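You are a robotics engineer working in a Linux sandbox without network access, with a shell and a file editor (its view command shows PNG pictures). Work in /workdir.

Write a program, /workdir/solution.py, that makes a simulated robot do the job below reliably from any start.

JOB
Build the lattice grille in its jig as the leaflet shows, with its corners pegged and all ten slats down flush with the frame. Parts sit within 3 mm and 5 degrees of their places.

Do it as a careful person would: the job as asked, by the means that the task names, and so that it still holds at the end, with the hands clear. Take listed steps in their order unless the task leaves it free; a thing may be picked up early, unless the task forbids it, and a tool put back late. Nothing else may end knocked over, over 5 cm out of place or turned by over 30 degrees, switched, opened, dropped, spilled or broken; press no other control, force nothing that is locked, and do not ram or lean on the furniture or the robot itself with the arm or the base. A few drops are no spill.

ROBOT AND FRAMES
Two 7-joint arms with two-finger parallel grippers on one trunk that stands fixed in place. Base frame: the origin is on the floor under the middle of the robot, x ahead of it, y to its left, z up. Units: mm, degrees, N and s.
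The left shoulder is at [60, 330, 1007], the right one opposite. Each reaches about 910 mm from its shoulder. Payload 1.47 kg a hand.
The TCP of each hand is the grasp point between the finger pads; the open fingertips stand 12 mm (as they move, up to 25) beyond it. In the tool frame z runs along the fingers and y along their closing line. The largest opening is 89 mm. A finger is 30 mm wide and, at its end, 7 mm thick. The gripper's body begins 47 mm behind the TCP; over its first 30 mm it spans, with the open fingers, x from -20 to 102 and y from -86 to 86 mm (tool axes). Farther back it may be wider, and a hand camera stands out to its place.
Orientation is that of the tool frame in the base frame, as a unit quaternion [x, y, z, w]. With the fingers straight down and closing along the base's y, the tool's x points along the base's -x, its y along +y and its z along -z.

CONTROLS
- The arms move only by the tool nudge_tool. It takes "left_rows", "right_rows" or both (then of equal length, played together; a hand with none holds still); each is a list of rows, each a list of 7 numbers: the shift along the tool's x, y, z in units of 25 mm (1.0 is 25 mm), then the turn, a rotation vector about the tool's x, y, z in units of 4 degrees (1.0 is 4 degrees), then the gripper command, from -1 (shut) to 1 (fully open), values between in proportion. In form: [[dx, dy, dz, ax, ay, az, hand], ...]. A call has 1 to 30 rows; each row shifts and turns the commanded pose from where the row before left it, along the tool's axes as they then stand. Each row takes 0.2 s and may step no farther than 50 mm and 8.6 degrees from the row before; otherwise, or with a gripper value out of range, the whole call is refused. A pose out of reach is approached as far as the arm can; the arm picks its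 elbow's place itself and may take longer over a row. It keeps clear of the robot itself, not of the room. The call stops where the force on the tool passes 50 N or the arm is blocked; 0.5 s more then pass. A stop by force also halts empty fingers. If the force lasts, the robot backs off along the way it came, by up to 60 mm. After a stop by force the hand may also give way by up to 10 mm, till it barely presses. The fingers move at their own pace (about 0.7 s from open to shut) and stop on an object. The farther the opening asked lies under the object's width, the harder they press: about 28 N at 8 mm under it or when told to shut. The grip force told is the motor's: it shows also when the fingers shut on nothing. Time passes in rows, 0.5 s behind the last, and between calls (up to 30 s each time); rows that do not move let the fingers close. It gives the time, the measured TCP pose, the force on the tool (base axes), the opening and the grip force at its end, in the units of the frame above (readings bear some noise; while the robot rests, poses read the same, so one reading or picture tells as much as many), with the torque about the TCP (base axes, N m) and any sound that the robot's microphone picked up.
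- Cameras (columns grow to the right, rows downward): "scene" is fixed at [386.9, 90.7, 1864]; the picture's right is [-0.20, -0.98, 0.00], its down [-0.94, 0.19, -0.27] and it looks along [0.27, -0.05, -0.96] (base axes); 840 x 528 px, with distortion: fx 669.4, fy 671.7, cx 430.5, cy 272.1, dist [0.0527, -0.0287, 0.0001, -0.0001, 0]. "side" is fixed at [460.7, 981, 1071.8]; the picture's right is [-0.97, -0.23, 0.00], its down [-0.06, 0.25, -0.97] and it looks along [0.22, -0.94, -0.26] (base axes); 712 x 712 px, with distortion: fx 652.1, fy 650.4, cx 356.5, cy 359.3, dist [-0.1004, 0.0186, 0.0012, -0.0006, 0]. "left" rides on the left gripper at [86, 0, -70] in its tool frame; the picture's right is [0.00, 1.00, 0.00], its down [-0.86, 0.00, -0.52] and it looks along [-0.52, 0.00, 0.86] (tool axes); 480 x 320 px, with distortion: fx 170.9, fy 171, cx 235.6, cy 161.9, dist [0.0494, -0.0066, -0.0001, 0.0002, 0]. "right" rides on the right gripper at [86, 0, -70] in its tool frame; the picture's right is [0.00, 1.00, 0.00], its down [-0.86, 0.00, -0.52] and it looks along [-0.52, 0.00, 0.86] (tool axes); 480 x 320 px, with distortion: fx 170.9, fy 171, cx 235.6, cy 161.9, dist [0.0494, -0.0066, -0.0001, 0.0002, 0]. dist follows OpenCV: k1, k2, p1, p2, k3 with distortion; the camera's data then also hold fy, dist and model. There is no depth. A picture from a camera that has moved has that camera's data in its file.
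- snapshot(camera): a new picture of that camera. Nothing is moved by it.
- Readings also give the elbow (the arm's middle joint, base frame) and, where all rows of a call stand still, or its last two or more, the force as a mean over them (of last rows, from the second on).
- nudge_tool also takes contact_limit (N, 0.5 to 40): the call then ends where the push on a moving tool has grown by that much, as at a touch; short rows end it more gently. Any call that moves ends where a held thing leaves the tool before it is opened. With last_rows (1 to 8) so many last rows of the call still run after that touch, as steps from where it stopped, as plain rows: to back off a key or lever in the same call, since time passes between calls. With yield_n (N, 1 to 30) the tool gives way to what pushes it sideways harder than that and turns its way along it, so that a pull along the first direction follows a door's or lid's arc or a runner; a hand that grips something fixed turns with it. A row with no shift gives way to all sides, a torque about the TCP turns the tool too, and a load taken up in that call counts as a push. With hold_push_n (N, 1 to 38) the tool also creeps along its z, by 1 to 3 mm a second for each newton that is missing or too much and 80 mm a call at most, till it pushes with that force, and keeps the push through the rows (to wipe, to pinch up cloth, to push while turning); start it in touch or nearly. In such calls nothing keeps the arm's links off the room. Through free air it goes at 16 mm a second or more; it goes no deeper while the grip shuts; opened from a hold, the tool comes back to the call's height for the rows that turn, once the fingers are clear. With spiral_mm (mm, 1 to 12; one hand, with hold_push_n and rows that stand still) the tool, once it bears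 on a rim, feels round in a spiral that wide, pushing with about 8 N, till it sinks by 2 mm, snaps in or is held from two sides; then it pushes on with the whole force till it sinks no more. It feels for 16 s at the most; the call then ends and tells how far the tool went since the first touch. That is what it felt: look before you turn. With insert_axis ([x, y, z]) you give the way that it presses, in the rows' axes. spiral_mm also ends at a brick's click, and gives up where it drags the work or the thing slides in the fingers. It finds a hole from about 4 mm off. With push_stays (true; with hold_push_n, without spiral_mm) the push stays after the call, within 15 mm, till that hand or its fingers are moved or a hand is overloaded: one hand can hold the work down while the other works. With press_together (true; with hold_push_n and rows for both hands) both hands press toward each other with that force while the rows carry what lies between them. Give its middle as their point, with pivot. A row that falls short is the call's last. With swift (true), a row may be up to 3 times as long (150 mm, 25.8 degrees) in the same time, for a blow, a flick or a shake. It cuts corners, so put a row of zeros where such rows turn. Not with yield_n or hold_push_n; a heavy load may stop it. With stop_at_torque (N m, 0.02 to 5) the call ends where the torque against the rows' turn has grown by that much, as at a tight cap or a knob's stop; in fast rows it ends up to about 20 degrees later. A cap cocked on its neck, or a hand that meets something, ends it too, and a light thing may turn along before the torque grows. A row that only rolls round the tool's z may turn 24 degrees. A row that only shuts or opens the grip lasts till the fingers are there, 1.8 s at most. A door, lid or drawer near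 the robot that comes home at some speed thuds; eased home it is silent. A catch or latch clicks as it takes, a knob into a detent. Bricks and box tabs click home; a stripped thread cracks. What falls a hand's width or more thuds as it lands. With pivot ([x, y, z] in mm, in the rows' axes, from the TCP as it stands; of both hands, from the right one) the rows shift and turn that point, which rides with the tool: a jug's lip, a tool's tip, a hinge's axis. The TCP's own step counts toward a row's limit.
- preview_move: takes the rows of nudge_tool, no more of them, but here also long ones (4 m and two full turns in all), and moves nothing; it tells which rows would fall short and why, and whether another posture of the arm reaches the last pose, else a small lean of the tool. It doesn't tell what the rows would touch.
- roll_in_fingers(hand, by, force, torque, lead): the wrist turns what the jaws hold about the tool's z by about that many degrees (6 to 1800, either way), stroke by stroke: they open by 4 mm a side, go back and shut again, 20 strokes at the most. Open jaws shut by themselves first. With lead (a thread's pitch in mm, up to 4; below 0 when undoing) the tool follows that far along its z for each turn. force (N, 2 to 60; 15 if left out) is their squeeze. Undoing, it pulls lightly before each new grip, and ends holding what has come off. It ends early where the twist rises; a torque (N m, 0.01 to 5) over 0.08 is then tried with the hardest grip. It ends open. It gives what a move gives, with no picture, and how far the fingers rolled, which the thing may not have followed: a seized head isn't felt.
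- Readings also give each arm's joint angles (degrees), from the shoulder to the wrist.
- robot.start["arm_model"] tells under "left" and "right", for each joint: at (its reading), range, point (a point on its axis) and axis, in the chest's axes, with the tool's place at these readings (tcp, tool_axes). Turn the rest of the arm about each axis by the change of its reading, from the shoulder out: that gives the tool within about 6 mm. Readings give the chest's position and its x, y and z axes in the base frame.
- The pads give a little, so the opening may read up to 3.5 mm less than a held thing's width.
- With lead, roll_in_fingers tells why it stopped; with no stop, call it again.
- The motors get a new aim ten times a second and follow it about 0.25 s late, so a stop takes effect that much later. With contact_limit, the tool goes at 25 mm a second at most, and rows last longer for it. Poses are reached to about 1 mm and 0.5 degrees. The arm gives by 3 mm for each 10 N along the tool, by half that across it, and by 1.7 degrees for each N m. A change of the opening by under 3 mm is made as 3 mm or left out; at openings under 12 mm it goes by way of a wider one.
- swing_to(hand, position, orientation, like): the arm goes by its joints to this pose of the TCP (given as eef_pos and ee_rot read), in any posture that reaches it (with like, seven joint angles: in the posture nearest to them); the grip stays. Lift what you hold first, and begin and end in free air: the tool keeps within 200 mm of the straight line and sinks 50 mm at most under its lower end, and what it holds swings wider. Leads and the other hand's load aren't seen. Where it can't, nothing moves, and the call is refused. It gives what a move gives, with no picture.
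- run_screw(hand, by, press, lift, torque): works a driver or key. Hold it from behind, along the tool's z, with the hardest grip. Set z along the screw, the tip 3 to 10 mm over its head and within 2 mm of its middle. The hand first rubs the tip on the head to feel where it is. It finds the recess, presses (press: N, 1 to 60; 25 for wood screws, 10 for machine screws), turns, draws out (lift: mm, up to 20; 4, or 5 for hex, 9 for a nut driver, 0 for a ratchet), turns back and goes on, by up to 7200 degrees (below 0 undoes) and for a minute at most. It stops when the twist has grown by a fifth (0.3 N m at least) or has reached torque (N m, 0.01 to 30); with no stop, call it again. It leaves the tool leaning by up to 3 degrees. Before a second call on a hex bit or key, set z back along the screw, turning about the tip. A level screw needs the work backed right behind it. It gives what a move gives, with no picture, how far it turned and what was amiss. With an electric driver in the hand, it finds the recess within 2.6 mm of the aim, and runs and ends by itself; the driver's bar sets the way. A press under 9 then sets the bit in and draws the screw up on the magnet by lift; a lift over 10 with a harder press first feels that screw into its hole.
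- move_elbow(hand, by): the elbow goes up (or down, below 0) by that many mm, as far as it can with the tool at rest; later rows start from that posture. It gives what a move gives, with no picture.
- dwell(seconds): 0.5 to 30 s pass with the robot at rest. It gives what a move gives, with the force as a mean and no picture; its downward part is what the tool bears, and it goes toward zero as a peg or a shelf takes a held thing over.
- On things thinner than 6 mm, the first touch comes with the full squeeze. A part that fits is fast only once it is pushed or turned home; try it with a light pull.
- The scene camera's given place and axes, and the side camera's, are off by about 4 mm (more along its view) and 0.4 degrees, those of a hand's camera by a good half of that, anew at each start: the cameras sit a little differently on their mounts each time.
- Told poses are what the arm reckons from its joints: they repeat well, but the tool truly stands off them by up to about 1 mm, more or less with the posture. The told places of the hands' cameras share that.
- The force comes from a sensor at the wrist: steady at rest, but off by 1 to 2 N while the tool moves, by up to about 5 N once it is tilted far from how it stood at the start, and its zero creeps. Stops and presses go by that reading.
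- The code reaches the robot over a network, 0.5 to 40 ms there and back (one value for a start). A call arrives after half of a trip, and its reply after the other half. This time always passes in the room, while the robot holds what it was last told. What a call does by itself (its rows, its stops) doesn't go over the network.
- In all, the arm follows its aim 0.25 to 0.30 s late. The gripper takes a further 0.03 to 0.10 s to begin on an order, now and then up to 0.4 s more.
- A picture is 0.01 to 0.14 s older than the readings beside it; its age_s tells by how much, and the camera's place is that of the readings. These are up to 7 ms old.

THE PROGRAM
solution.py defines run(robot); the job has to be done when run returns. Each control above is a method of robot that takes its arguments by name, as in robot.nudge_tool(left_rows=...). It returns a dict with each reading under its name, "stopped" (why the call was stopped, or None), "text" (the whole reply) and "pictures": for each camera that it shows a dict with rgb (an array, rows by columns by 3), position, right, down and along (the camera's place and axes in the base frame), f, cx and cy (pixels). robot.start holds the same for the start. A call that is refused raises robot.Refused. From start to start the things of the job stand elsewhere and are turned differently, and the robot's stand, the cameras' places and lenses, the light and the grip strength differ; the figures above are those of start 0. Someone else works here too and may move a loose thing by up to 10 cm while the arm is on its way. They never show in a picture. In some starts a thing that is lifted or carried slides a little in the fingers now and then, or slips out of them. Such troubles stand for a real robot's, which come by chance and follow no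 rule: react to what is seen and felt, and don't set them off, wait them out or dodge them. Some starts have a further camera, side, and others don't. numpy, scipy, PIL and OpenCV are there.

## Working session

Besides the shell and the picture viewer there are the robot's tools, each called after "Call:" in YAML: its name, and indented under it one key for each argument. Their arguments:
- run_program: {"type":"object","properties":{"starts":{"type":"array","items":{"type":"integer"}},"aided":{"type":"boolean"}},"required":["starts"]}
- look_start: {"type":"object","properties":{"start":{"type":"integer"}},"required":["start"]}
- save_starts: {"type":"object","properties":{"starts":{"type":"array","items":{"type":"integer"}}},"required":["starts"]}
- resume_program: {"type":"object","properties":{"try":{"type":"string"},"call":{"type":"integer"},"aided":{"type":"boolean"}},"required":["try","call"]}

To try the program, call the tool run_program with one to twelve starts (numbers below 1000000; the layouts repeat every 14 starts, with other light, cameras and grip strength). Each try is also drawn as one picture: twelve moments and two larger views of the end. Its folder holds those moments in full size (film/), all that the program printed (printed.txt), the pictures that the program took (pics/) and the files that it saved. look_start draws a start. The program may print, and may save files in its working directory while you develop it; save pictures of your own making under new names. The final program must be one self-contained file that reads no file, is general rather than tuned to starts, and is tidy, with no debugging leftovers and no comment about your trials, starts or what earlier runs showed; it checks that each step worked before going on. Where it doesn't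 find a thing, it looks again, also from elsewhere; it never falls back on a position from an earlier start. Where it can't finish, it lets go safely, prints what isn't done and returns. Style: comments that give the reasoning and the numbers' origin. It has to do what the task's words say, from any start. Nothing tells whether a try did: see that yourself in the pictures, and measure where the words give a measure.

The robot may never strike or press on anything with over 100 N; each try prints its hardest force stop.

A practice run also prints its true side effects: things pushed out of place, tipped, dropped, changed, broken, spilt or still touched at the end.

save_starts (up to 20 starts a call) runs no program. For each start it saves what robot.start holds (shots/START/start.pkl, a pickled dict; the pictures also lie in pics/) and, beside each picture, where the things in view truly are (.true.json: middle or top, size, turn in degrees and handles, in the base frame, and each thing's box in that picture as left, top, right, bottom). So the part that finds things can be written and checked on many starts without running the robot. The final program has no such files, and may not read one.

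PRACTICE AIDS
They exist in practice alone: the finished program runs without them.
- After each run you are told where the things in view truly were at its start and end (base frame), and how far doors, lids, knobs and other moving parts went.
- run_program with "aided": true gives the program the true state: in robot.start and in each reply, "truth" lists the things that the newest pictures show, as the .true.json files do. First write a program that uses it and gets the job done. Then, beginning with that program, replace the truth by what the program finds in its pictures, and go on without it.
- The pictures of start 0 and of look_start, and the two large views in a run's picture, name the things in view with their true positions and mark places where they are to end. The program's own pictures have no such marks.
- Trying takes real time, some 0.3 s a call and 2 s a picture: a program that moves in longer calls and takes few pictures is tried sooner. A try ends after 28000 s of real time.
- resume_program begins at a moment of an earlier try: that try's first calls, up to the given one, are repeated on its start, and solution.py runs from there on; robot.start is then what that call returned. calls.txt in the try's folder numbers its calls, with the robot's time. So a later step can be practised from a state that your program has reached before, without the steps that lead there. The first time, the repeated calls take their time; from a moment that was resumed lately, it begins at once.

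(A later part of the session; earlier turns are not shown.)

```bash
cd /workdir/dev; wc -l src/*; cat src/70_job.py
```

```text
   87 src/10_geometry.py
  259 src/20_shapes.py
  261 src/30_vision.py
   74 src/40_survey.py
  156 src/45_stray.py
  233 src/50_arm.py
  275 src/60_plan.py
  607 src/70_job.py
 1952 total


# ---------------------------------------------------------------------------
# Knowing where everything is
# ---------------------------------------------------------------------------

SLOP = np.array([0.7, 0.7, 0.7, 0.15, 0.15, 0.15])   # a told camera pose against the true one


class Workplace:
    """The robot, and what its cameras have shown of the things on the bench."""

    def __init__(self, robot):
        self.robot = robot
        self.arms = [Arm(robot, "left"), Arm(robot, "right")]
        self.scene_mount = Offset()
        self.first_sight = None       # the Clues of the bench before anything was touched
        self.bench, self.jig = Thing(BENCH, step(z=BENCH_Z)), Thing(JIG, step(z=BENCH_Z))
        self.world = [self.bench, self.jig]      # everything whose place is known
        self.lost = []        # parts whose place isn't
        self.holes = []       # the poses of a peg in each hole of the block and the frame
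        self.built = {}       # parts in their seats, each with the pose that the leaflet gives it

    def besides(self, thing):
        return [other for other in self.world if other is not thing]

    def loose(self):
        return [part for part in self.world if part.shape in HANDLING and part not in self.built]

    def other(self, arm):
        return self.arms[arm is self.arms[0]]

    def nearest_arm(self, point):
        return min(self.arms, key=lambda arm: norm(point - arm.shoulder))

    def make_room(self, arm, point):
        """Send the other arm out of this one's way to the point."""
        other = self.other(arm)
        if other.side * point[1] > 150:
            other.park()
        else:
            other.stand_by()

    def keep_over(self, height):
        """Have the arms travel at least so high over the bench, and clear of all known things."""
        top = max(thing.corners()[:, 2].max() for thing in self.world if thing.pivot is None)
        for arm in self.arms:
            arm.floor = max(self.bench.pose[2, 3] + height, top + 20)

    def settle(self):
        """The arms sway by some tenths of a millimetre for a second after a move."""
        reply = self.robot.dwell(seconds=0.8)
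        for arm in self.arms:
            arm.read(reply)

    def look(self, arm=None):
        """A new view by this arm's camera, or else by the scene camera."""
        camera, mount = (arm.name, arm.mount) if arm else ("scene", self.scene_mount)
        view = View(self.robot.snapshot(camera=camera)["pictures"][camera], mount)
        view.screens = [Thing(gripper_shape(round(each.gap), 2, each is not arm), each.pose)
                        for each in self.arms]
        return view

    def look_from(self, arm, pose):
        self.make_room(arm, pose[:3, 3])
        arm.travel(pose)
        self.settle()
        return self.look(arm)

    def look_round(self, thing, turns):
        """Close views of the thing, from these sides of it as far as an arm gets there."""
        arm, views = self.nearest_arm(thing.centre), []
        arm.opening = 60      # takes the fingers out of the picture's middle
        for turn in turns:
            side = (thing.frame @ step(rz=turn))[:3, 0]
            views.append(self.look_from(arm, arm.vantage(thing, lambda way: 1 + 0.6 * way @ side)))
        return views

    def views_of_bench(self):
        """In turn: the scene camera's view with the arms aside, then each hand's from high up."""
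        for arm in self.arms:
            arm.park()
        yield self.look()
        for arm in self.arms:
            yield self.look_from(arm, arm.overview())

    def seek(self, shape, view):
        """The pose of an upright thing of this shape, from this view or else from new ones."""
        thing = Thing(shape, self.bench.pose)
        others = self.besides(self.jig) if shape is JIG else self.world
        if not any(find(each, thing, others)
                   for each in itertools.chain([view], self.views_of_bench())):
            raise Trouble(f"no {shape.name} is in sight")
        return thing.pose

    def jig_as_seen(self, view):
        """The jig's pose by one view, up to 30 mm from where it is believed to be."""
        jig = Thing(JIG, self.jig.pose)
        search([view], jig, [self.bench],
               grid(row(31, 2), row(31, 2), row(3, 3), [0], [0], row(3, 0.8)))
        fit([view], [jig], [self.bench], {jig: [5, 5, 5, 0.3, 0.3, 1]})
        return jig.pose

    def feel_board(self, arm):
        """The height of the jig's board. Pictures can't tell it from a mount's error along z."""
        touch = arm.leaning(self.jig.at(-50, 25 * arm.side, BOARD + finger_length(20)), 0)
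        arm.opening = 20
        arm.travel(touch)
        arm.move(raised(touch, 12), contact_limit=5)
        if arm.move(raised(touch, -8), stride=1.5, contact_limit=3):
            raise Trouble("the jig's board is not at the height of the bench")
        self.settle()
        return arm.pose[2, 3] - finger_length(20)

    def calibrate(self):
        """Find the jig, and with it how the hands' cameras really sit."""
        pose = self.seek(JIG, next(self.views_of_bench()))
        self.jig.pose = pose @ step(rz=180 * (pose[0, 0] < 0))
        slack, views, heights = {self.jig: [20, 20, 0, 0, 0, 2]}, [], []
        for arm in self.arms:
            # A mount's error turns with the hand, while the jig stays: that tells them apart.
            for x, z, lean, twist in ((-70, 150, 0, 125), (-20, 100, 18, 60), (0, 130, 30, 0),
                                      (-20, 90, 12, -60), (-60, 90, 0, -125)):
                pose = arm.leaning(self.jig.at(x, 50 * arm.side, z), lean, twist * arm.side)
                views.append(self.look_from(arm, pose))
                slack[views[-1].slop] = SLOP
            slack[arm.mount] = [3, 3, 3, 0.3, 0.3, 0.3]
            seen = self.jig_as_seen(views[0])
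            self.jig.pose = step(*seen[:2, 3], BENCH_Z, rz=heading(seen[:, 0]))
            heights.append(self.feel_board(arm))
        # A touch that is much higher than the other has met something else.
        height = np.mean([z for z in heights if z < min(heights) + 2.5]) - BOARD
        self.bench.pose, self.jig.pose = step(z=height), raised(self.jig.pose, height - BENCH_Z)
        fit(views, [self.jig], self.world, slack, (7, 4, 2.5, 1.5, 1.5))
        note('jig', six(self.jig.pose), [six(a.mount.pose) for a in self.arms], np.array(heights), agreement(views, self.jig, self.world))  #DEV
        if agreement(views, self.jig, self.world).min() < 0.5:
            raise Trouble("the hands' cameras don't agree on where the jig is")

    def survey(self):
        """Find every part. Each thing found is left aside in the search for the next."""
        def add(shape, *poses):
            self.world += [Thing(shape, pose) for pose in poses]

        scene = next(self.views_of_bench())
        # Shift the scene camera until it sees the jig where the hands found it.
        shift = step(*FLAT * between(self.jig_as_seen(scene), self.jig.pose))
        self.scene_mount.pose = (inv(scene.told) @ self.jig.pose @ shift
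                                 @ inv(self.jig.pose) @ scene.told)
        fit([scene], [self.jig], self.world, {self.scene_mount: [4, 4, 4, 0.1, 0.1, 0.4]})
        for rack, part, count in (MAPLE_RACK, MAPLE_SLAT, 6), (WALNUT_RACK, WALNUT_SLAT, 4):
            pose = self.seek(loaded(rack, part, count), scene)
            add(rack, pose)
            add(part, *(pose @ step(0, y, RACK_FLOOR) for y in row(count, RACK_PITCH)))
        for shape in RAIL, RAIL, PEG_BLOCK, STILE, STILE:
            pose = self.seek(shape, scene)
            add(shape, pose)
            if shape is PEG_BLOCK:
                self.holes = [pose @ step(x, 0, PEG_FLOOR) for x in row(4, PEG_PITCH)]
                add(PEG, *self.holes)
        self.holes += [self.jig.pose @ seat for shape, seat in SEATS if shape is PEG]
        self.first_sight = Clues(scene, self.world)
        note('survey', show(scene, self.world[1:], self.world))  #DEV

    def sight(self, arm, part, spread):
        """Measure a resting part with the hand's camera, up to spread mm from where it was."""
        self.settle()
        arm.trim_aim()
        if part.shape is PEG and tilt_of(part.pose) > 1:
            return      # it has fallen, and one view adds nothing to the three that found it
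        view, shifts = self.look(arm), np.arange(-spread, spread + 1, 1.5)
        before = part.frame  #DEV
        turning = part.shape is not PEG
        search([view], part, self.world, grid(shifts, shifts, [0], [0], [0], row(7, 0.6 * turning)))
        fit([view], [part], self.world, {part: [3, 3, 0.6, 0, 0, 2 * turning]}, (3, 1.5, 1.5))
        note('sight', part.shape.name, between(before, part.frame), show(view, [part], self.world), agreement([view], part, self.world), truth(part))  #DEV
        if agreement([view], part, self.world).max() < 0.5:
            raise Trouble("is not where it was", part)

    def tie(self, views):
        """Fit the views to the jig; they also show if a rail or stile has shifted in it."""
        bars = [part for part in self.built if part.shape in BARS]
        slack = {view.slop: SLOP for view in views}
        slack |= {bar: [0.2, 0.2, 0, 0, 0, 0.1] for bar in bars}
        fit(views, bars + [self.jig], self.world, slack, FAR_AND_NEAR)
        return views

    def look_with_both(self, arm):
        """The views of this arm and of the other, which also tell where the hands truly are."""
        self.settle()
        arms = arm, self.other(arm)
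        views = self.tie([self.look(each) for each in arms])
        for each, view in zip(arms, views):
            each.bias = view.pose @ inv(view.told @ each.mount.pose)
        return views

    def watch(self, arm, slid=1.0):
        """Measure how the load lies in the fingers. slid scales how far it may have moved there.

        The arm's own camera lies in the pads' plane and shows only what is
        across it. Sliding and pitching show from the side, to the other hand.
        """
        part, views = arm.load, self.look_with_both(arm)
        part.pose = arm.bias @ arm.pose @ inv(arm.hold)
        low = part.pose[2, 3] < self.jig.pose[2, 3] + FLUSH + 15
        if part.shape is PEG and (low or arm.grasp.quarters):
            return      # its shank can't be told from the dark hole, nor from the fingers
        before = part.frame  #DEV
        turn = 120 / part.length      # degrees that move its ends by a millimetre
        slides = grid(row(17, 1.5 * slid), [0], row(11, 1.5 * slid),
                      [0], row(2 * int(8 / turn) + 1, 1.5 * turn), [0])
        roll = 0.2 if part.shape not in (PEG, *BARS) and not arm.grasp.quarters else 2 * slid
        # Things behind it can mimic a slide, so a slide has to fit clearly better than none.
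        trials, expected = [], part.pose
        for steps, handicap in (np.zeros((1, 6)), 0), (slides, 0.05):
            part.pose = expected
            search(views, part, self.world, steps)
            fit(views, [part], self.world, {part: [2, 1, 2, roll, 3, 0.5]}, FAR_AND_NEAR)
            trials.append((agreement(views, part, self.world).mean() - handicap, part.pose))
        worth, part.pose = max(trials, key=lambda trial: trial[0])
        if abs(between(trials[0][1], trials[1][1])).max() > 0.6: note('   differ', part.shape.name, np.array([t[0] for t in trials]), *[between(before, t[1] @ part.pivot) for t in trials])  #DEV
        note('  held', between(before, part.frame), *[show(v, [part, self.jig, *self.built], self.world) for v in views], agreement(views, part, self.world))  #DEV
        if worth < 0.3:
            raise Trouble("can't be made out in the fingers", part)
        arm.hold = inv(part.pose) @ arm.bias @ arm.pose

    def true_seat(self, shape, nominal):
        """The seat as it really lies: its ends go with the rails or stiles that carry them."""
        ends = apply(nominal, [(x, 0, 0) for x in row(2, shape.size[0] - 8)])
        shifts = []
        for end in ends:
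            moved = [apply(part.pose @ inv(pose), end) - end for part, pose in self.built.items()
                     if part.shape in BARS and part.shape is not shape
                     and abs(apply(inv(pose), end)[1]) < BAR_WIDTH / 2]
            shifts.append(np.mean(moved or [np.zeros(3)], axis=0))
        turn = wrapped(heading(np.diff(ends + shifts, axis=0)[0]) - heading(nominal[:, 0]))
        return step(*np.mean(shifts, axis=0)[:2]) @ nominal @ step(rz=turn * (shape is not PEG))

    def shows_in_seat(self, views, part, nominal):
        """Measure how far down its seat the part is. False unless two views show it there."""
        part.pose = self.true_seat(part.shape, nominal)
        turn = 120 / part.length * (part.shape is not PEG)
        search(views, part, self.world, grid([0], [0], range(25), [0], row(25, turn), [0]))
        fit(views, [part], self.world, {part: [1, 1, 2, 0.1, 1, turn]}, FAR_AND_NEAR)
        miss = offsets(part, nominal)
        note('  placed', between(nominal, part.pose), *[show(v, [part], self.world) for v in views], *[agreement([v], part, self.world) for v in views], truth(part))  #DEV
        # One flank of a walnut slat may be lost in shadow; an empty seat's notches give about 0.3.
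        *_, second, best = sorted(agreement([view], part, self.world).max() for view in views)
        return (second > 0.35 and second + best > 1
                and norm(miss[:, :2], axis=1).max() < 3 and miss[:, 2].min() > -2
                and better_turn(views, part, self.world) is None)

    def lose(self, part):
        self.world.remove(part)
        self.lost.append(part)

    def review(self, scene):
        """What fell may have struck others: give up the loose parts that are out of place."""
        for part in self.loose():
            if part.shape is not PEG:      # too small for this picture, and safe in their block
                copy = Thing(part.shape, part.pose)
                fit([scene], [copy], self.besides(part), {copy: [1, 1, 0, 0, 0, 0.5]})
                if agreement([scene], copy, self.besides(part))[0] < 0.5:
                    self.lose(part)
                    note('review: lost', part.shape.name, part.centre)  #DEV

    def locate(self):
        """Find one of the lost parts again; the longest, as a stile's shape fits into a rail's."""
        def clues(views, earlier=None):
            return [Clues(view, self.world).weigh(part.shape, earlier) for view in views]

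        # A fallen bar or slat may stick up like a seesaw on the frame.
        self.keep_over(TRAVEL_HEIGHT + 35 * any(part.shape is not PEG for part in self.lost))
        overviews = self.views_of_bench()
        scene = next(overviews)
        self.review(scene)
< truncated lines 286-304 >
...    raise Trouble(f"a {part.shape.name} is lost and nowhere in sight")
        if part.shape is PEG and tilt_of(part.pose) < 30:
            # Its head alone shows its lean badly, but in a hole it can only stand upright.
            part.pose = next((hole for hole in self.holes
                              if norm(apply(inv(hole), part.at(0, 0, SHANK))[:2]) < 4), part.pose)
        self.lost.remove(part)
        self.world.append(part)
        return part


# ---------------------------------------------------------------------------
# The job
# ---------------------------------------------------------------------------

# Aims to try at a rim, in mm, nearest first. The arm's joints stick by about the
# 0.4 mm of play, and light from one side shifts a dark slat's picture by as much.
TRIES = [(0, 0)] + sorted(grid(row(5, 0.6), row(5, 0.6))[:, ::-1], key=norm)[:13]
PROUD = 1.5           # mm that a part may measure over its seat: half of what the job allows
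MOST_STEPS = 30       # for one part; it takes 2 to 8, and each setback up to 4 more


class Job(Workplace):
    """Building the grille, one step at a time, each chosen by how things stand."""

    def __init__(self, robot):
        super().__init__(robot)
        self.strays = set()   # parts that were found again; they may lie on others
        self.tried = []       # tool poses of the picks since the last part went in

    def pick(self, arm, part, grasp):
        """Close in on the part, looking twice, and lift it."""
        def tool(height):
            return part.pose @ stepped(grasp.pose, grasp.pivot, (0, 0, height))

        self.tried.append(tool(0))
        self.make_room(arm, part.centre)
        arm.opening = grasp.opening
        arm.travel(tool(50))
        self.sight(arm, part, 12)
        arm.move(tool(grasp.depth + 5), contact_limit=6)
        self.sight(arm, part, 3)
        if not arm.move(tool(grasp.depth + 2), tool(0), stride=4, contact_limit=6):
            if norm(between(arm.pose, tool(0))) > 2.5:
                raise Trouble("has something in the fingers' way", part)
            arm.move(raised(arm.aim, 1))      # the tips are on what the part lies on
        arm.take(part, grasp)
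        arm.move(raised(arm.aim, 32), stride=8)

    def hand_over(self, giver, places):
        """Let the other hand take the load, in the air over the near edge of the jig."""
        part, taker = giver.load, self.other(giver)
        meeting = best_meeting(giver, taker, places, self.jig.at(-60, 0, 110))
        if not meeting:
            raise Trouble("can't be handed over as it is held", part)
        pose, grasp = meeting
        note('hand over', giver.name, describe(grasp), six(pose))  #DEV

        def tool(height):
            return inv(taker.bias) @ part.pose @ stepped(grasp.pose, grasp.pivot, (0, 0, height))

        taker.opening = grasp.opening
        taker.stand_by()
        giver.travel(pose)
        taker.travel(raised(tool(130), 40))
        for height, slid in (50, 1), (grasp.depth + 6, 0.4):
            taker.move(tool(height + 10), tool(height), contact_limit=6)
            self.watch(giver, slid)
            taker.trim_aim()
        taker.move(tool(grasp.depth + 3), tool(0), stride=4, contact_limit=4)
        if norm(between(taker.pose, tool(0))) > 2.5:
            raise Trouble("can't be reached by the other hand", part)
        hold = inv(part.pose) @ taker.bias @ taker.pose  #DEV
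        taker.take(part, grasp)
        giver.let_go(90)
        part.pivot = grasp.pivot
        note('  taken', between(hold, taker.hold))  #DEV
        giver.stand_by()

    def seat(self, arm, nominal):
        """Thread the load into its seat, by sight and touch, and let it go."""
        part, helper, rim = arm.load, self.other(arm), HANDLING[arm.load.shape].rim
        tilt = least_tilt(arm, nominal)
        note('seat', part.shape.name, arm.name, 'tilt', tilt_of(tilt).round())  #DEV

        def tool(height, x=0, y=0):
            place = self.true_seat(part.shape, nominal) @ step(x, y, height)
            return inv(arm.bias) @ place @ tilt @ arm.hold

        helper.stand_by()
        arm.travel(tool(rim))
        across = tool(rim)[:3, 1]
        helper.travel(helper.vantage(Thing(part.shape, raised(nominal, rim + 10)),
                                     lambda way: abs(way @ across), arm, [arm.aim, tool(0)]))
        self.watch(arm)
        tilt = least_tilt(arm, nominal, spare=-1.5)
        if tilt is None:
            return      # it has moved so far in the fingers that it needs another grip
        arm.trim_aim()
        arm.move(tool(rim + 18), contact_limit=6)
        dip = 14 if part.shape is PEG else 5      # a peg's entry isn't seen, so it must be felt
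        for x, y in TRIES:
            arm.move(tool(rim + 3), contact_limit=5)
            self.watch(arm, 0.4)
            note('  above', between(self.true_seat(part.shape, nominal), part.pose))  #DEV
            arm.trim_aim()
            arm.move(tool(rim + 3, x, y), contact_limit=5)
            arm.move(tool(rim - dip, x, y), stride=2, contact_limit=4)
            self.watch(arm, 0.4)
            note('  dipped', between(self.true_seat(part.shape, nominal), part.pose), arm.force)  #DEV
            if offsets(part, nominal)[:, 2].max() < rim - 0.4 * dip:
                break
        else:
            raise Trouble("doesn't go into its seat", part)
        # A tilted part would jam farther down; let go, it rights itself and drops.
        if tilt_of(tilt) < 2.5:
            lowest = offsets(part, nominal)[:, 2].min()
            arm.move(raised(arm.aim, -lowest), stride=3, contact_limit=4)
        arm.let_go()
        self.press_home(part, nominal, self.look_with_both(arm))

    def press_home(self, part, nominal, views=()):
        """See that the part is down in its seat, and press on it where it stands proud."""
        for force in 12, 25, 38, None:
            if not (views and self.shows_in_seat(views, part, nominal)):
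                views = self.tie(self.look_round(Thing(part.shape, nominal), (80, 180, -80)))
                if not self.shows_in_seat(views, part, nominal):
                    raise Trouble("is not in its seat", part)
            heights, views = offsets(part, nominal)[:, 2], ()
            if heights.max() < PROUD:
                part.pose = nominal @ step(*FLAT * between(nominal, part.pose))
                self.built[part], self.tried = nominal, []
                return
            # The more it is cocked, the nearer to its high end.
            x = np.clip(np.diff(heights)[0] / 15, -0.35, 0.35) * part.shape.size[0]
            point = part.at(x, 0, part.shape.size[2])
            arm = self.nearest_arm(point)
            pose = next(filter(arm.can_work, fingertip_poses(arm, point, part.frame[:3, 1])), None)
            if force is None or pose is None:
                raise Trouble("doesn't go down in its seat", part)
            note('press', arm.name, heights, force)  #DEV
            self.make_room(arm, point)
            arm.opening = 0
            arm.travel(pose)
            arm.move(raised(pose, 3), contact_limit=5)
            arm.move(raised(pose, -heights.max() - force / 3), stride=1.5, contact_limit=force)
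            arm.move(raised(arm.aim, 30))

    def set_down(self, arm, place):
        """Stand a bar on the jig's board."""
        part, tool = arm.load, place @ least_tilt(arm, place) @ arm.hold
        self.other(arm).stand_by()
        arm.travel(tool)
        arm.move(raised(tool, -2), stride=4, contact_limit=4)
        arm.let_go()
        part.pose = place

    def lay_down(self, arm):
        """Lay a load that isn't held as it should be in the middle of the jig, by touch."""
        part = arm.load
        crosswise = part.shape in (RAIL, WALNUT_SLAT, PEG)
        point = self.jig.at(-25 * crosswise, 0, BOARD + 10)
        poses = np.array([arm.leaning(point, *angles)
                          for angles in grid(range(0, 51, 5), row(29, 10), row(7, 10))])
        poses = poses[arm.can_work(poses)]
        # Level, and lying as it would in the grille, so that what is built carries it.
        way = self.jig.pose[:3, int(crosswise)]
        turns = poses[:, :3, :3] @ arm.pose[:3, :3].T
        pose = poses[(3 * abs(turns @ part.axis @ way) + turns[:, 2] @ part.frame[:3, 2]).argmax()]
        self.other(arm).stand_by()
        arm.travel(pose)
        arm.move(pose, stride=3, contact_limit=3)
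        arm.let_go()

    def push(self, part, places):
        """Nudge a part that is out of reach or hemmed in, with the shut fingers."""
        plan = best_push(self.arms, part, places, self.besides(part))
        if not plan:
            raise Trouble(f"a {part.shape.name} lies where no hand can get at it")
        arm, start, end, shift = plan
        note('push', arm.name, shift, 'lean %.0f %.0f' % (180 - tilt_of(start), 180 - tilt_of(end)))  #DEV
        start, end = inv(part.pose) @ start, inv(part.pose) @ end
        self.make_room(arm, part.centre)
        arm.opening = 60
        arm.travel(part.pose @ start)
        self.sight(arm, part, 12)
        arm.grip(0)
        arm.move(raised(part.pose @ start, 15), contact_limit=6)
        arm.move(part.pose @ start, stride=3, contact_limit=4)
        arm.move(arm.aim @ inv(start) @ end, stride=5, contact_limit=6)
        arm.move(step(*-2 * unit(shift)) @ arm.aim)
        part.pose = step(*shift) @ part.pose
        self.lose(part)

    def vacancies(self):
        """The seats that are still empty, in the leaflet's order: (shape, pose)."""
        seats = [(shape, self.jig.pose @ seat) for shape, seat in SEATS]
        return [(shape, seat) for shape, seat in seats if not is_among(seat, self.built.values())]

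    def places(self, part, seats):
        """Where the part may be put next, with the cost of each place."""
        shape, others = part.shape, self.besides(part)
        places = [(seats[0] @ step(rz=turn), 0) for turn in shape.turns]
        if shape is PEG:
            # Only one arm reaches a far corner; in the other, a peg serves a near one.
            return places + [(seats[-1] @ step(rz=turn), OTHER_SEAT_COST) for turn in shape.turns]
        stops = [Thing(shape, self.jig.pose @ stop) for stop in STOPOVERS if shape in BARS]
        picks = [best_pick(self.arms, stop, places, others) for stop in stops
                 if not Thing(shape, raised(stop.pose, 6)).touches(others, 5)]
        return places + [(pick.part.pose, pick.cost + STOPOVER_COST) for pick in picks if pick]

    def carry_on(self, arm, seats):
        """Take the load to its seat, or a step nearer to it."""
        places = self.places(arm.load, seats)
        _, [number] = prospects(arm, arm.load.shape, arm.hold[None], arm.grasp.quarters, places)
        if arm.grasp.quarters == MAKESHIFT:
            raise Trouble("has to be laid down and taken anew", arm.load)
        if number < 0:
            self.hand_over(arm, places)
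        elif is_among(places[number][0], seats):
            self.seat(arm, places[number][0])
        else:
            self.set_down(arm, places[number][0])

    def fetch(self, shape, seats):
        """Get hold of a part for one of the seats."""
        parts = [part for part in self.loose() if part.shape is shape]
        parts = [part for part in parts if part in self.strays] or parts
        picks = [best_pick(self.arms, part, self.places(part, seats), self.besides(part),
                           self.tried) for part in parts]
        for (part, pick), seat, turn in itertools.product(zip(parts, picks), seats, shape.turns):
            # It may have fallen into a seat, or so far into one that it can only go on down.
            miss = abs(between(seat @ step(rz=turn), part.pose))
            if (miss < [3, 3, PROUD if pick else 20, 20, 8, 16]).all():
                return self.press_home(part, seat @ step(rz=turn))
        if any(picks):
            pick = min(filter(None, picks), key=lambda pick: pick.cost)
            note('pick', pick.arm.name, describe(pick.grasp), pick.cost.round(1))  #DEV
            return self.pick(pick.arm, pick.part, pick.grasp)
        part = min(parts, key=lambda part: part.centre[0])
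        return self.push(part, self.places(part, seats))

    def advance(self):
        """Do whatever comes next."""
        if self.lost:
            self.strays.add(self.locate())
            return
        self.keep_over(TRAVEL_HEIGHT)
        shape = self.vacancies()[0][0]
        seats = [seat for kind, seat in self.vacancies() if kind is shape]
        for arm in self.arms:
            if arm.load:
                self.carry_on(arm, seats)
                return
        self.fetch(shape, seats)

    def free_hands(self):
        """Lay down whatever is still held."""
        self.keep_over(TRAVEL_HEIGHT + 35)      # it may hang lower than is known
        for arm in self.arms:
            if arm.load:
                try:
                    self.lay_down(arm)
                except Trouble as trouble:
                    print(f"Setback: {trouble}.")

    def build(self):
        steps = collections.Counter()
        while self.vacancies():
            if not any(arm.load for arm in self.arms): checkpoint(self)  #DEV
            if len(self.built) >= UPTO: return  #DEV
            steps[len(self.built)] += 1
            if steps[len(self.built)] > MOST_STEPS:
                raise Trouble(f"the next {self.vacancies()[0][0].name} keeps going wrong")
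            try:
                self.advance()
            except Trouble as trouble:
                note('TROUBLE', trouble)  #DEV
                if not trouble.part:
                    raise
                print(f"Setback: {trouble}.")
                self.free_hands()
                self.lose(trouble.part)

    def inspect(self):
        """Look the whole grille over once more: a later part may have lifted an earlier one."""
        views = self.tie([
            self.look_from(arm, arm.leaning(self.jig.at(x, 70 * arm.side, 130), 25))
            for arm, x in zip(self.arms, (-110, 0))])
        for part, nominal in self.built.items():
            if part.shape is not PEG:      # nothing touches them once they are in
                self.press_home(part, nominal, views)


def run(robot):
    job = Job(robot)
    try:
        if not restore(job):  #DEV
            job.calibrate()  #DEV
            job.survey()  #DEV
        job.calibrate()  #FINAL
        job.survey()  #FINAL
        job.build()
        if UPTO < 99: return  #DEV
        job.inspect()
        print("The grille is built: frame pegged, all ten slats flush.")
    except (Trouble, robot.Refused) as trouble:
        note('GAVE UP', trouble)  #DEV
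        missing = collections.Counter(shape.name for shape, _ in job.vacancies())
        print(f"Not finished: {trouble}.")
        for name, count in missing.items():
            print(f"Not built in: {count} x {name}.")
        job.free_hands()
    for arm in job.arms:
        arm.park()
```

```bash
cd /workdir/dev; sed -n 280,310p src/70_job.py; cat src/50_arm.py
```

```text
                wide += clues(overviews)
            # The scene camera has two votes: it alone knows how the bench looked at first.
            guess(wide[:1] + wide, part)
            suspect = Thing(part.shape, part.pose)
            close = clues(self.look_round(part, np.array([90, -90, 180]) + 35 * attempt))
            guess(wide[:1] + close, part, within=60)
            there = make_out(close, part, self.world)
            note('locate', part.shape.name, there, part.centre, 'yaw %.0f tilt %.0f' % (heading(part.axis), tilt_of(part.pose)), part.worth, *[show(c.view, [part], self.world) for c in wide[:1] + close], truth(part))  #DEV
            if there:
                break
            wide += close
            for clue in wide:
                clue.doubt(suspect)
        else:
            raise Trouble(f"a {part.shape.name} is lost and nowhere in sight")
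        if part.shape is PEG and tilt_of(part.pose) < 30:
            # Its head alone shows its lean badly, but in a hole it can only stand upright.
            part.pose = next((hole for hole in self.holes
                              if norm(apply(inv(hole), part.at(0, 0, SHANK))[:2]) < 4), part.pose)
        self.lost.remove(part)
        self.world.append(part)
        return part


# ---------------------------------------------------------------------------
# The job
# ---------------------------------------------------------------------------

# Aims to try at a rim, in mm, nearest first. The arm's joints stick by about the
# 0.4 mm of play, and light from one side shifts a dark slat's picture by as much.
TRIES = [(0, 0)] + sorted(grid(row(5, 0.6), row(5, 0.6))[:, ::-1], key=norm)[:13]


# ---------------------------------------------------------------------------
# An arm
# ---------------------------------------------------------------------------

# Link lengths, from robot.start["arm_model"].
UPPER_ARM, FOREARM, FOREARM_KINK, WRIST_OFFSET, HAND = 297.7, 351.2, 12.75, 76.0, 247.0
MOST_STRETCH = UPPER_ARM + FOREARM - 4
LEAST_BEND = 14.0     # degrees; a straighter wrist flips over
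MOST_TWIST = 150.0    # degrees; the last joint ends at 175
ELBOW_UP = [-42, 17, 0, 105, 0, 57, 0]     # joint angles at the parking place
OPEN = 89.0
TRAVEL_HEIGHT = 75.0  # over the bench; the peg heads in the frame are the highest things, at 49
DOWN = step(rx=180)          # fingers down, camera toward +x
CAMERA = step(86, 0, -70, ry=-31) @ step(rz=90)     # in the tool; good enough to aim it
# The hand's outermost points, and balls (centre, radius) around wrist, camera and gripper.
HULL = np.vstack([grid((-16, 16), (-26, 26), [26]), grid((-37, 102), (-56, 56), [-47])])
BALLS = np.array([(0, 0, -240, 65), (0, 0, -150, 60), (80, 0, -75, 45), (0, 0, -70, 70),
                  (0, 0, 0, 35)])


class Trouble(Exception):
    """A step didn't work. Its part, if it has one, may no longer be where it was."""

    def __init__(self, text, part=None):
        super().__init__(f"the {part.shape.name} {text}" if part else text)
        self.part = part


class Arm:
    """An arm with its gripper and camera."""

    def __init__(self, robot, name):
        self.robot, self.name, self.side = robot, name, 1 if name == "left" else -1
        self.shoulder = np.array([60, 330 * self.side, 1007])
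        self.read(robot.start)
        self.aim, self.opening = self.pose, self.gap
        self.mount = Offset()
        self.floor = BENCH_Z + TRAVEL_HEIGHT     # hand and load travel over this height
        self.bias = np.eye(4)     # from its told pose to its true one, as last seen over the jig
        # What it holds, how it took hold, and where the tool is in that thing's frame.
        self.load, self.grasp, self.hold = None, None, None

    def read(self, reply):
        self.pose = step(*reply[self.name + "_eef_pos"])
        self.pose[:3, :3] = Rotation.from_quat(reply[self.name + "_ee_rot"]).as_matrix()
        self.gap = reply[self.name + "_finger_gap"]
        # Once the upper arm has passed the upright, the shoulder works the wrong way round.
        self.flipped = reply[self.name + "_joint angles"][1] < 0
        self.force = np.array(reply[self.name + "_wrist_force"])  #DEV

    def reserve(self, poses):
        """About how many degrees these tool poses leave to the nearest limit of a joint."""
        x, y, z, tcp = np.moveaxis(poses[..., :3, :], -1, 0)
        out = tcp - HAND * z - self.shoulder
        along = dot(out, z)
        across = np.hypot(dot(out, x), dot(out, y)) - WRIST_OFFSET
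        stretch = np.hypot(along, across)
        cosine = (stretch ** 2 + FOREARM ** 2 - UPPER_ARM ** 2) / (2 * FOREARM * stretch)
        bend = np.degrees(np.arctan2(across, along) - np.arccos(np.clip(cosine, -1, 1)))
        twist = np.degrees(np.arctan2(dot(out, y), dot(out, x)))
        return np.min([(MOST_STRETCH - stretch) / 2, bend - FOREARM_KINK - LEAST_BEND,
                       MOST_TWIST - abs(twist)], axis=0)

    def can_reach(self, poses, spare=0.0):
        return self.reserve(poses) > spare

    def can_work(self, poses, spare=0.0):
        """Whether it reaches these poses and can lift a part out of its seat from them."""
        return self.can_reach(poses, spare) & self.can_reach(raised(poses, 30), spare)

    def clearance(self, poses, other, other_poses, balls=BALLS):
        """The room between this arm and the other: forearms, and these balls of the hands."""
        def centres(arm, tools):
            hand = apply(tools, balls[:, :3])
            wrist = hand[..., :1, :]
            return np.concatenate([hand, wrist + (arm.shoulder - wrist) * [[0.15], [0.35]]], -2)

        radii = np.r_[balls[:, 3], 70, 70]
        apart = centres(self, poses)[..., None, :] - centres(other, other_poses)[..., None, :, :]
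        return (norm(apart, axis=-1) - radii - radii[:, None]).min((-1, -2))

    def bearing(self, point):
        return heading(point - self.shoulder)

    def leaning(self, point, lean, twist=0.0, sideways=0.0):
        """The tool at point, fingers leaning away from the shoulder, camera twisted from there."""
        return (step(*point, rz=self.bearing(point)) @ step(rx=sideways) @ step(ry=-lean)
                @ step(rz=twist) @ DOWN)

    def overview(self):
        """The tool pose from which the camera looks down on this arm's half of the bench."""
        return self.leaning(np.array([570, 260 * self.side, 1030]), 30)

    def vantage(self, thing, worth, other=None, other_poses=()):
        """The tool pose that shows the whole thing best and is clear of the other arm.

        worth rates the directions from the thing to the camera; nearness counts as well.
        """
        spots = grid(row(17, 30), row(17, 30), [30, 60, 90]) + [*thing.centre[:2], self.floor]
        poses = np.array([self.leaning(thing.centre, *angles)
                          for angles in grid((0, 15, 30, 45), row(13, 22), row(3, 25))])
        poses = np.repeat(poses[:, None], len(spots), 1)
        poses[..., :3, 3] = spots
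        poses = poses[self.reserve(poses) > 5]
        cameras = poses @ CAMERA
        ends = (thing.ends(25) - cameras[:, None, :3, 3]) @ cameras[:, :3, :3]
        x, y, depth = np.moveaxis(ends, -1, 0)
        # The picture spans 1.4 by 0.9 depths each way; shut fingers fill its lower middle.
        good = ((np.hypot(x / 1.15, y / 0.7) < depth) & (y < 0.3 * abs(x))).all(1)
        hull = apply(poses, HULL)
        good &= (hull[..., 2].min(1) > self.floor) & (hull[..., 0].max(1) < LEAFLET - 50)
        for pose, share in itertools.product(other_poses, (0, 0.15, 0.3, 0.5)):
            on_the_way = poses[good]
            on_the_way[:, :3, 3] += share * (self.aim - on_the_way)[:, :3, 3]
            good[good] = self.clearance(on_the_way, other, pose) > 35
        ways = cameras[good, :3, 3] - thing.centre
        score = worth(unit(ways)) / (depth[good].max(1) + norm(ways, axis=1))
        return poses[good][score.argmax()] if good.any() else self.overview()

    def swing(self, start, end):
        """Poses from start to end that turn about the upright, so that a load stays level."""
        turn = start[:3, :3] @ end[:3, :3].T
        turn = heading((turn[0, 0] + turn[1, 1], turn[0, 1] - turn[1, 0]))
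        # Of the two ways round, take the one on which the camera doesn't pass the shoulder.
        a, b = (self.bearing(p[:3, 3]) + wrapped(heading(p[:3, 0]) - self.bearing(p[:3, 3]))
                for p in (start, end))
        turn = b - a + wrapped(turn - (b - a))
        rest = between(step(rz=turn) @ start, end)[3:]
        shift = end[:3, 3] - start[:3, 3]
        count = int(max(norm(shift) / 40, (abs(turn) + norm(rest)) / 8)) + 1
        # Where the straight way is out of reach, bow it back or up.
        bows = grid(np.arange(0, -200, -5), [0], np.arange(0, 200, 5))
        bows = bows[norm(bows, axis=1).argsort()]
        for share in np.arange(1, count + 1) / count:
            pose = step(rz=share * turn) @ start @ step(0, 0, 0, *share * rest)
            fingers, point = (start + share * (end - start))[:3, 2:].T
            if not self.load:     # then the fingers may point the same way all along
                pose = step(0, 0, 0, *np.degrees(np.cross(pose[:3, 2], unit(fingers)))) @ pose
            trials = np.tile(pose, (len(bows), 1, 1))
            trials[:, :3, 3] = apply(step(*point, rz=self.bearing(point)), bows)
            yield trials[self.can_reach(trials).argmax()]

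    def move(self, *poses, stride=45.0, **options):
        """Go through the poses, by at most stride mm a row. False if something stopped it."""
        rows = []
        for pose in poses:
            way = between(self.aim, pose)
            count = int(max(norm(way[:3]) / stride, norm(way[3:]) / 8.3)) + 1
            for left in range(count, 0, -1):
                part = between(self.aim, pose) / left
                part[:3] = part[:3].round(1)      # as the robot rounds them
                rows.append([*(part / [25, 25, 25, 4, 4, 4]).tolist(),
                             float(min(2 * self.opening / OPEN - 1, 1))])
                self.aim = self.aim @ step(*part)
        for first in range(0, len(rows), 30):
            options[self.name + "_rows"] = rows[first:first + 30]
            reply = self.robot.nudge_tool(**options)
            self.read(reply)
            if reply["stopped"]:
                break
        if not reply["stopped"] and norm(between(self.aim, self.pose)) > 3:
            self.read(self.robot.dwell(seconds=1.0))      # it may only be late
        # Rows count from the commanded pose, which a stop or a push sets to where the tool is.
        there = not reply["stopped"] and norm(between(self.aim, self.pose)) < 5
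        if not reply['stopped'] and not there: note('   SHORT', self.name, between(self.aim, self.pose), reply[self.name + '_joint angles'])  #DEV
        if not there or "hold_push_n" in options:
            self.aim = self.pose
        if self.load:
            self.load.pose = self.pose @ inv(self.hold)
            if self.gap < 3:      # the thinnest part has 7.2, and the pads give by up to 3.5
                part, self.load = self.load, None
                part.pivot = None
                raise Trouble("has slipped out of the fingers", part)
        return there

    def trim_aim(self):
        """At rest in free air, the readings show where the commanded pose is, with some noise."""
        miss = between(self.aim, self.pose)
        self.aim = self.aim @ step(*miss * (0.4 if norm(miss) < 1 else 0.8))

    def high(self, pose):
        """The pose, raised until hand and load pass over everything on the bench."""
        points = HULL
        if self.load:
            points = np.vstack([points, Thing(self.load.shape, inv(self.hold)).corners()])
        return raised(pose, max(0, self.floor - apply(pose, points)[:, 2].min()))

    def travel(self, pose):
        """Up, and across to over the pose. False if it didn't get there."""
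        up, end = self.high(self.aim), self.high(pose)
        return (norm(between(self.aim, end)) < 1
                or self.move(*self.swing(self.aim, up), *self.swing(up, end)))

    def park(self):
        """Beside the robot and short of the bench, where it hides nothing."""
        pose = self.leaning(np.array([420, 660 * self.side, 900]), 0)
        self.travel(pose)
        if self.flipped:
            try:
                self.read(self.robot.swing_to(
                    hand=self.name, position=pose[:3, 3].tolist(), like=ELBOW_UP,
                    orientation=Rotation.from_matrix(pose[:3, :3]).as_quat().tolist()))
            except self.robot.Refused:
                return      # it can work on as it is, only with less reach across
            self.aim = self.pose
            note('   swung', self.name, Spy.now.last[self.name + '_joint angles'], between(pose, self.pose))  #DEV

    def stand_by(self):
        """Out of the other arm's way over the jig."""
        if self.flipped:
            self.park()
        self.travel(self.leaning(np.array([560, 460 * self.side, 880]), 0, -60 * self.side))

    def grip(self, opening):
        self.opening = opening
        self.move(self.aim)

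    def take(self, part, grasp):
        self.grip(0)
        note('  gap', self.gap, self.force)  #DEV
        if abs(self.gap - grasp.width) > 3.5:
            self.grip(grasp.opening)
            raise Trouble("is not between the fingers as it should be", part)
        self.load, self.grasp, self.hold, part.pivot = part, grasp, grasp.hold, grasp.pivot

    def let_go(self, distance=30):
        """Open, and draw the fingers off the part the way they came."""
        away = (self.pose @ inv(self.grasp.hold) @ self.grasp.pivot)[:3, 2]
        self.load.pivot, self.load = None, None
        self.grip(max(self.grasp.opening, self.gap + 10))
        self.move(step(*distance * away) @ self.aim, stride=10)
```

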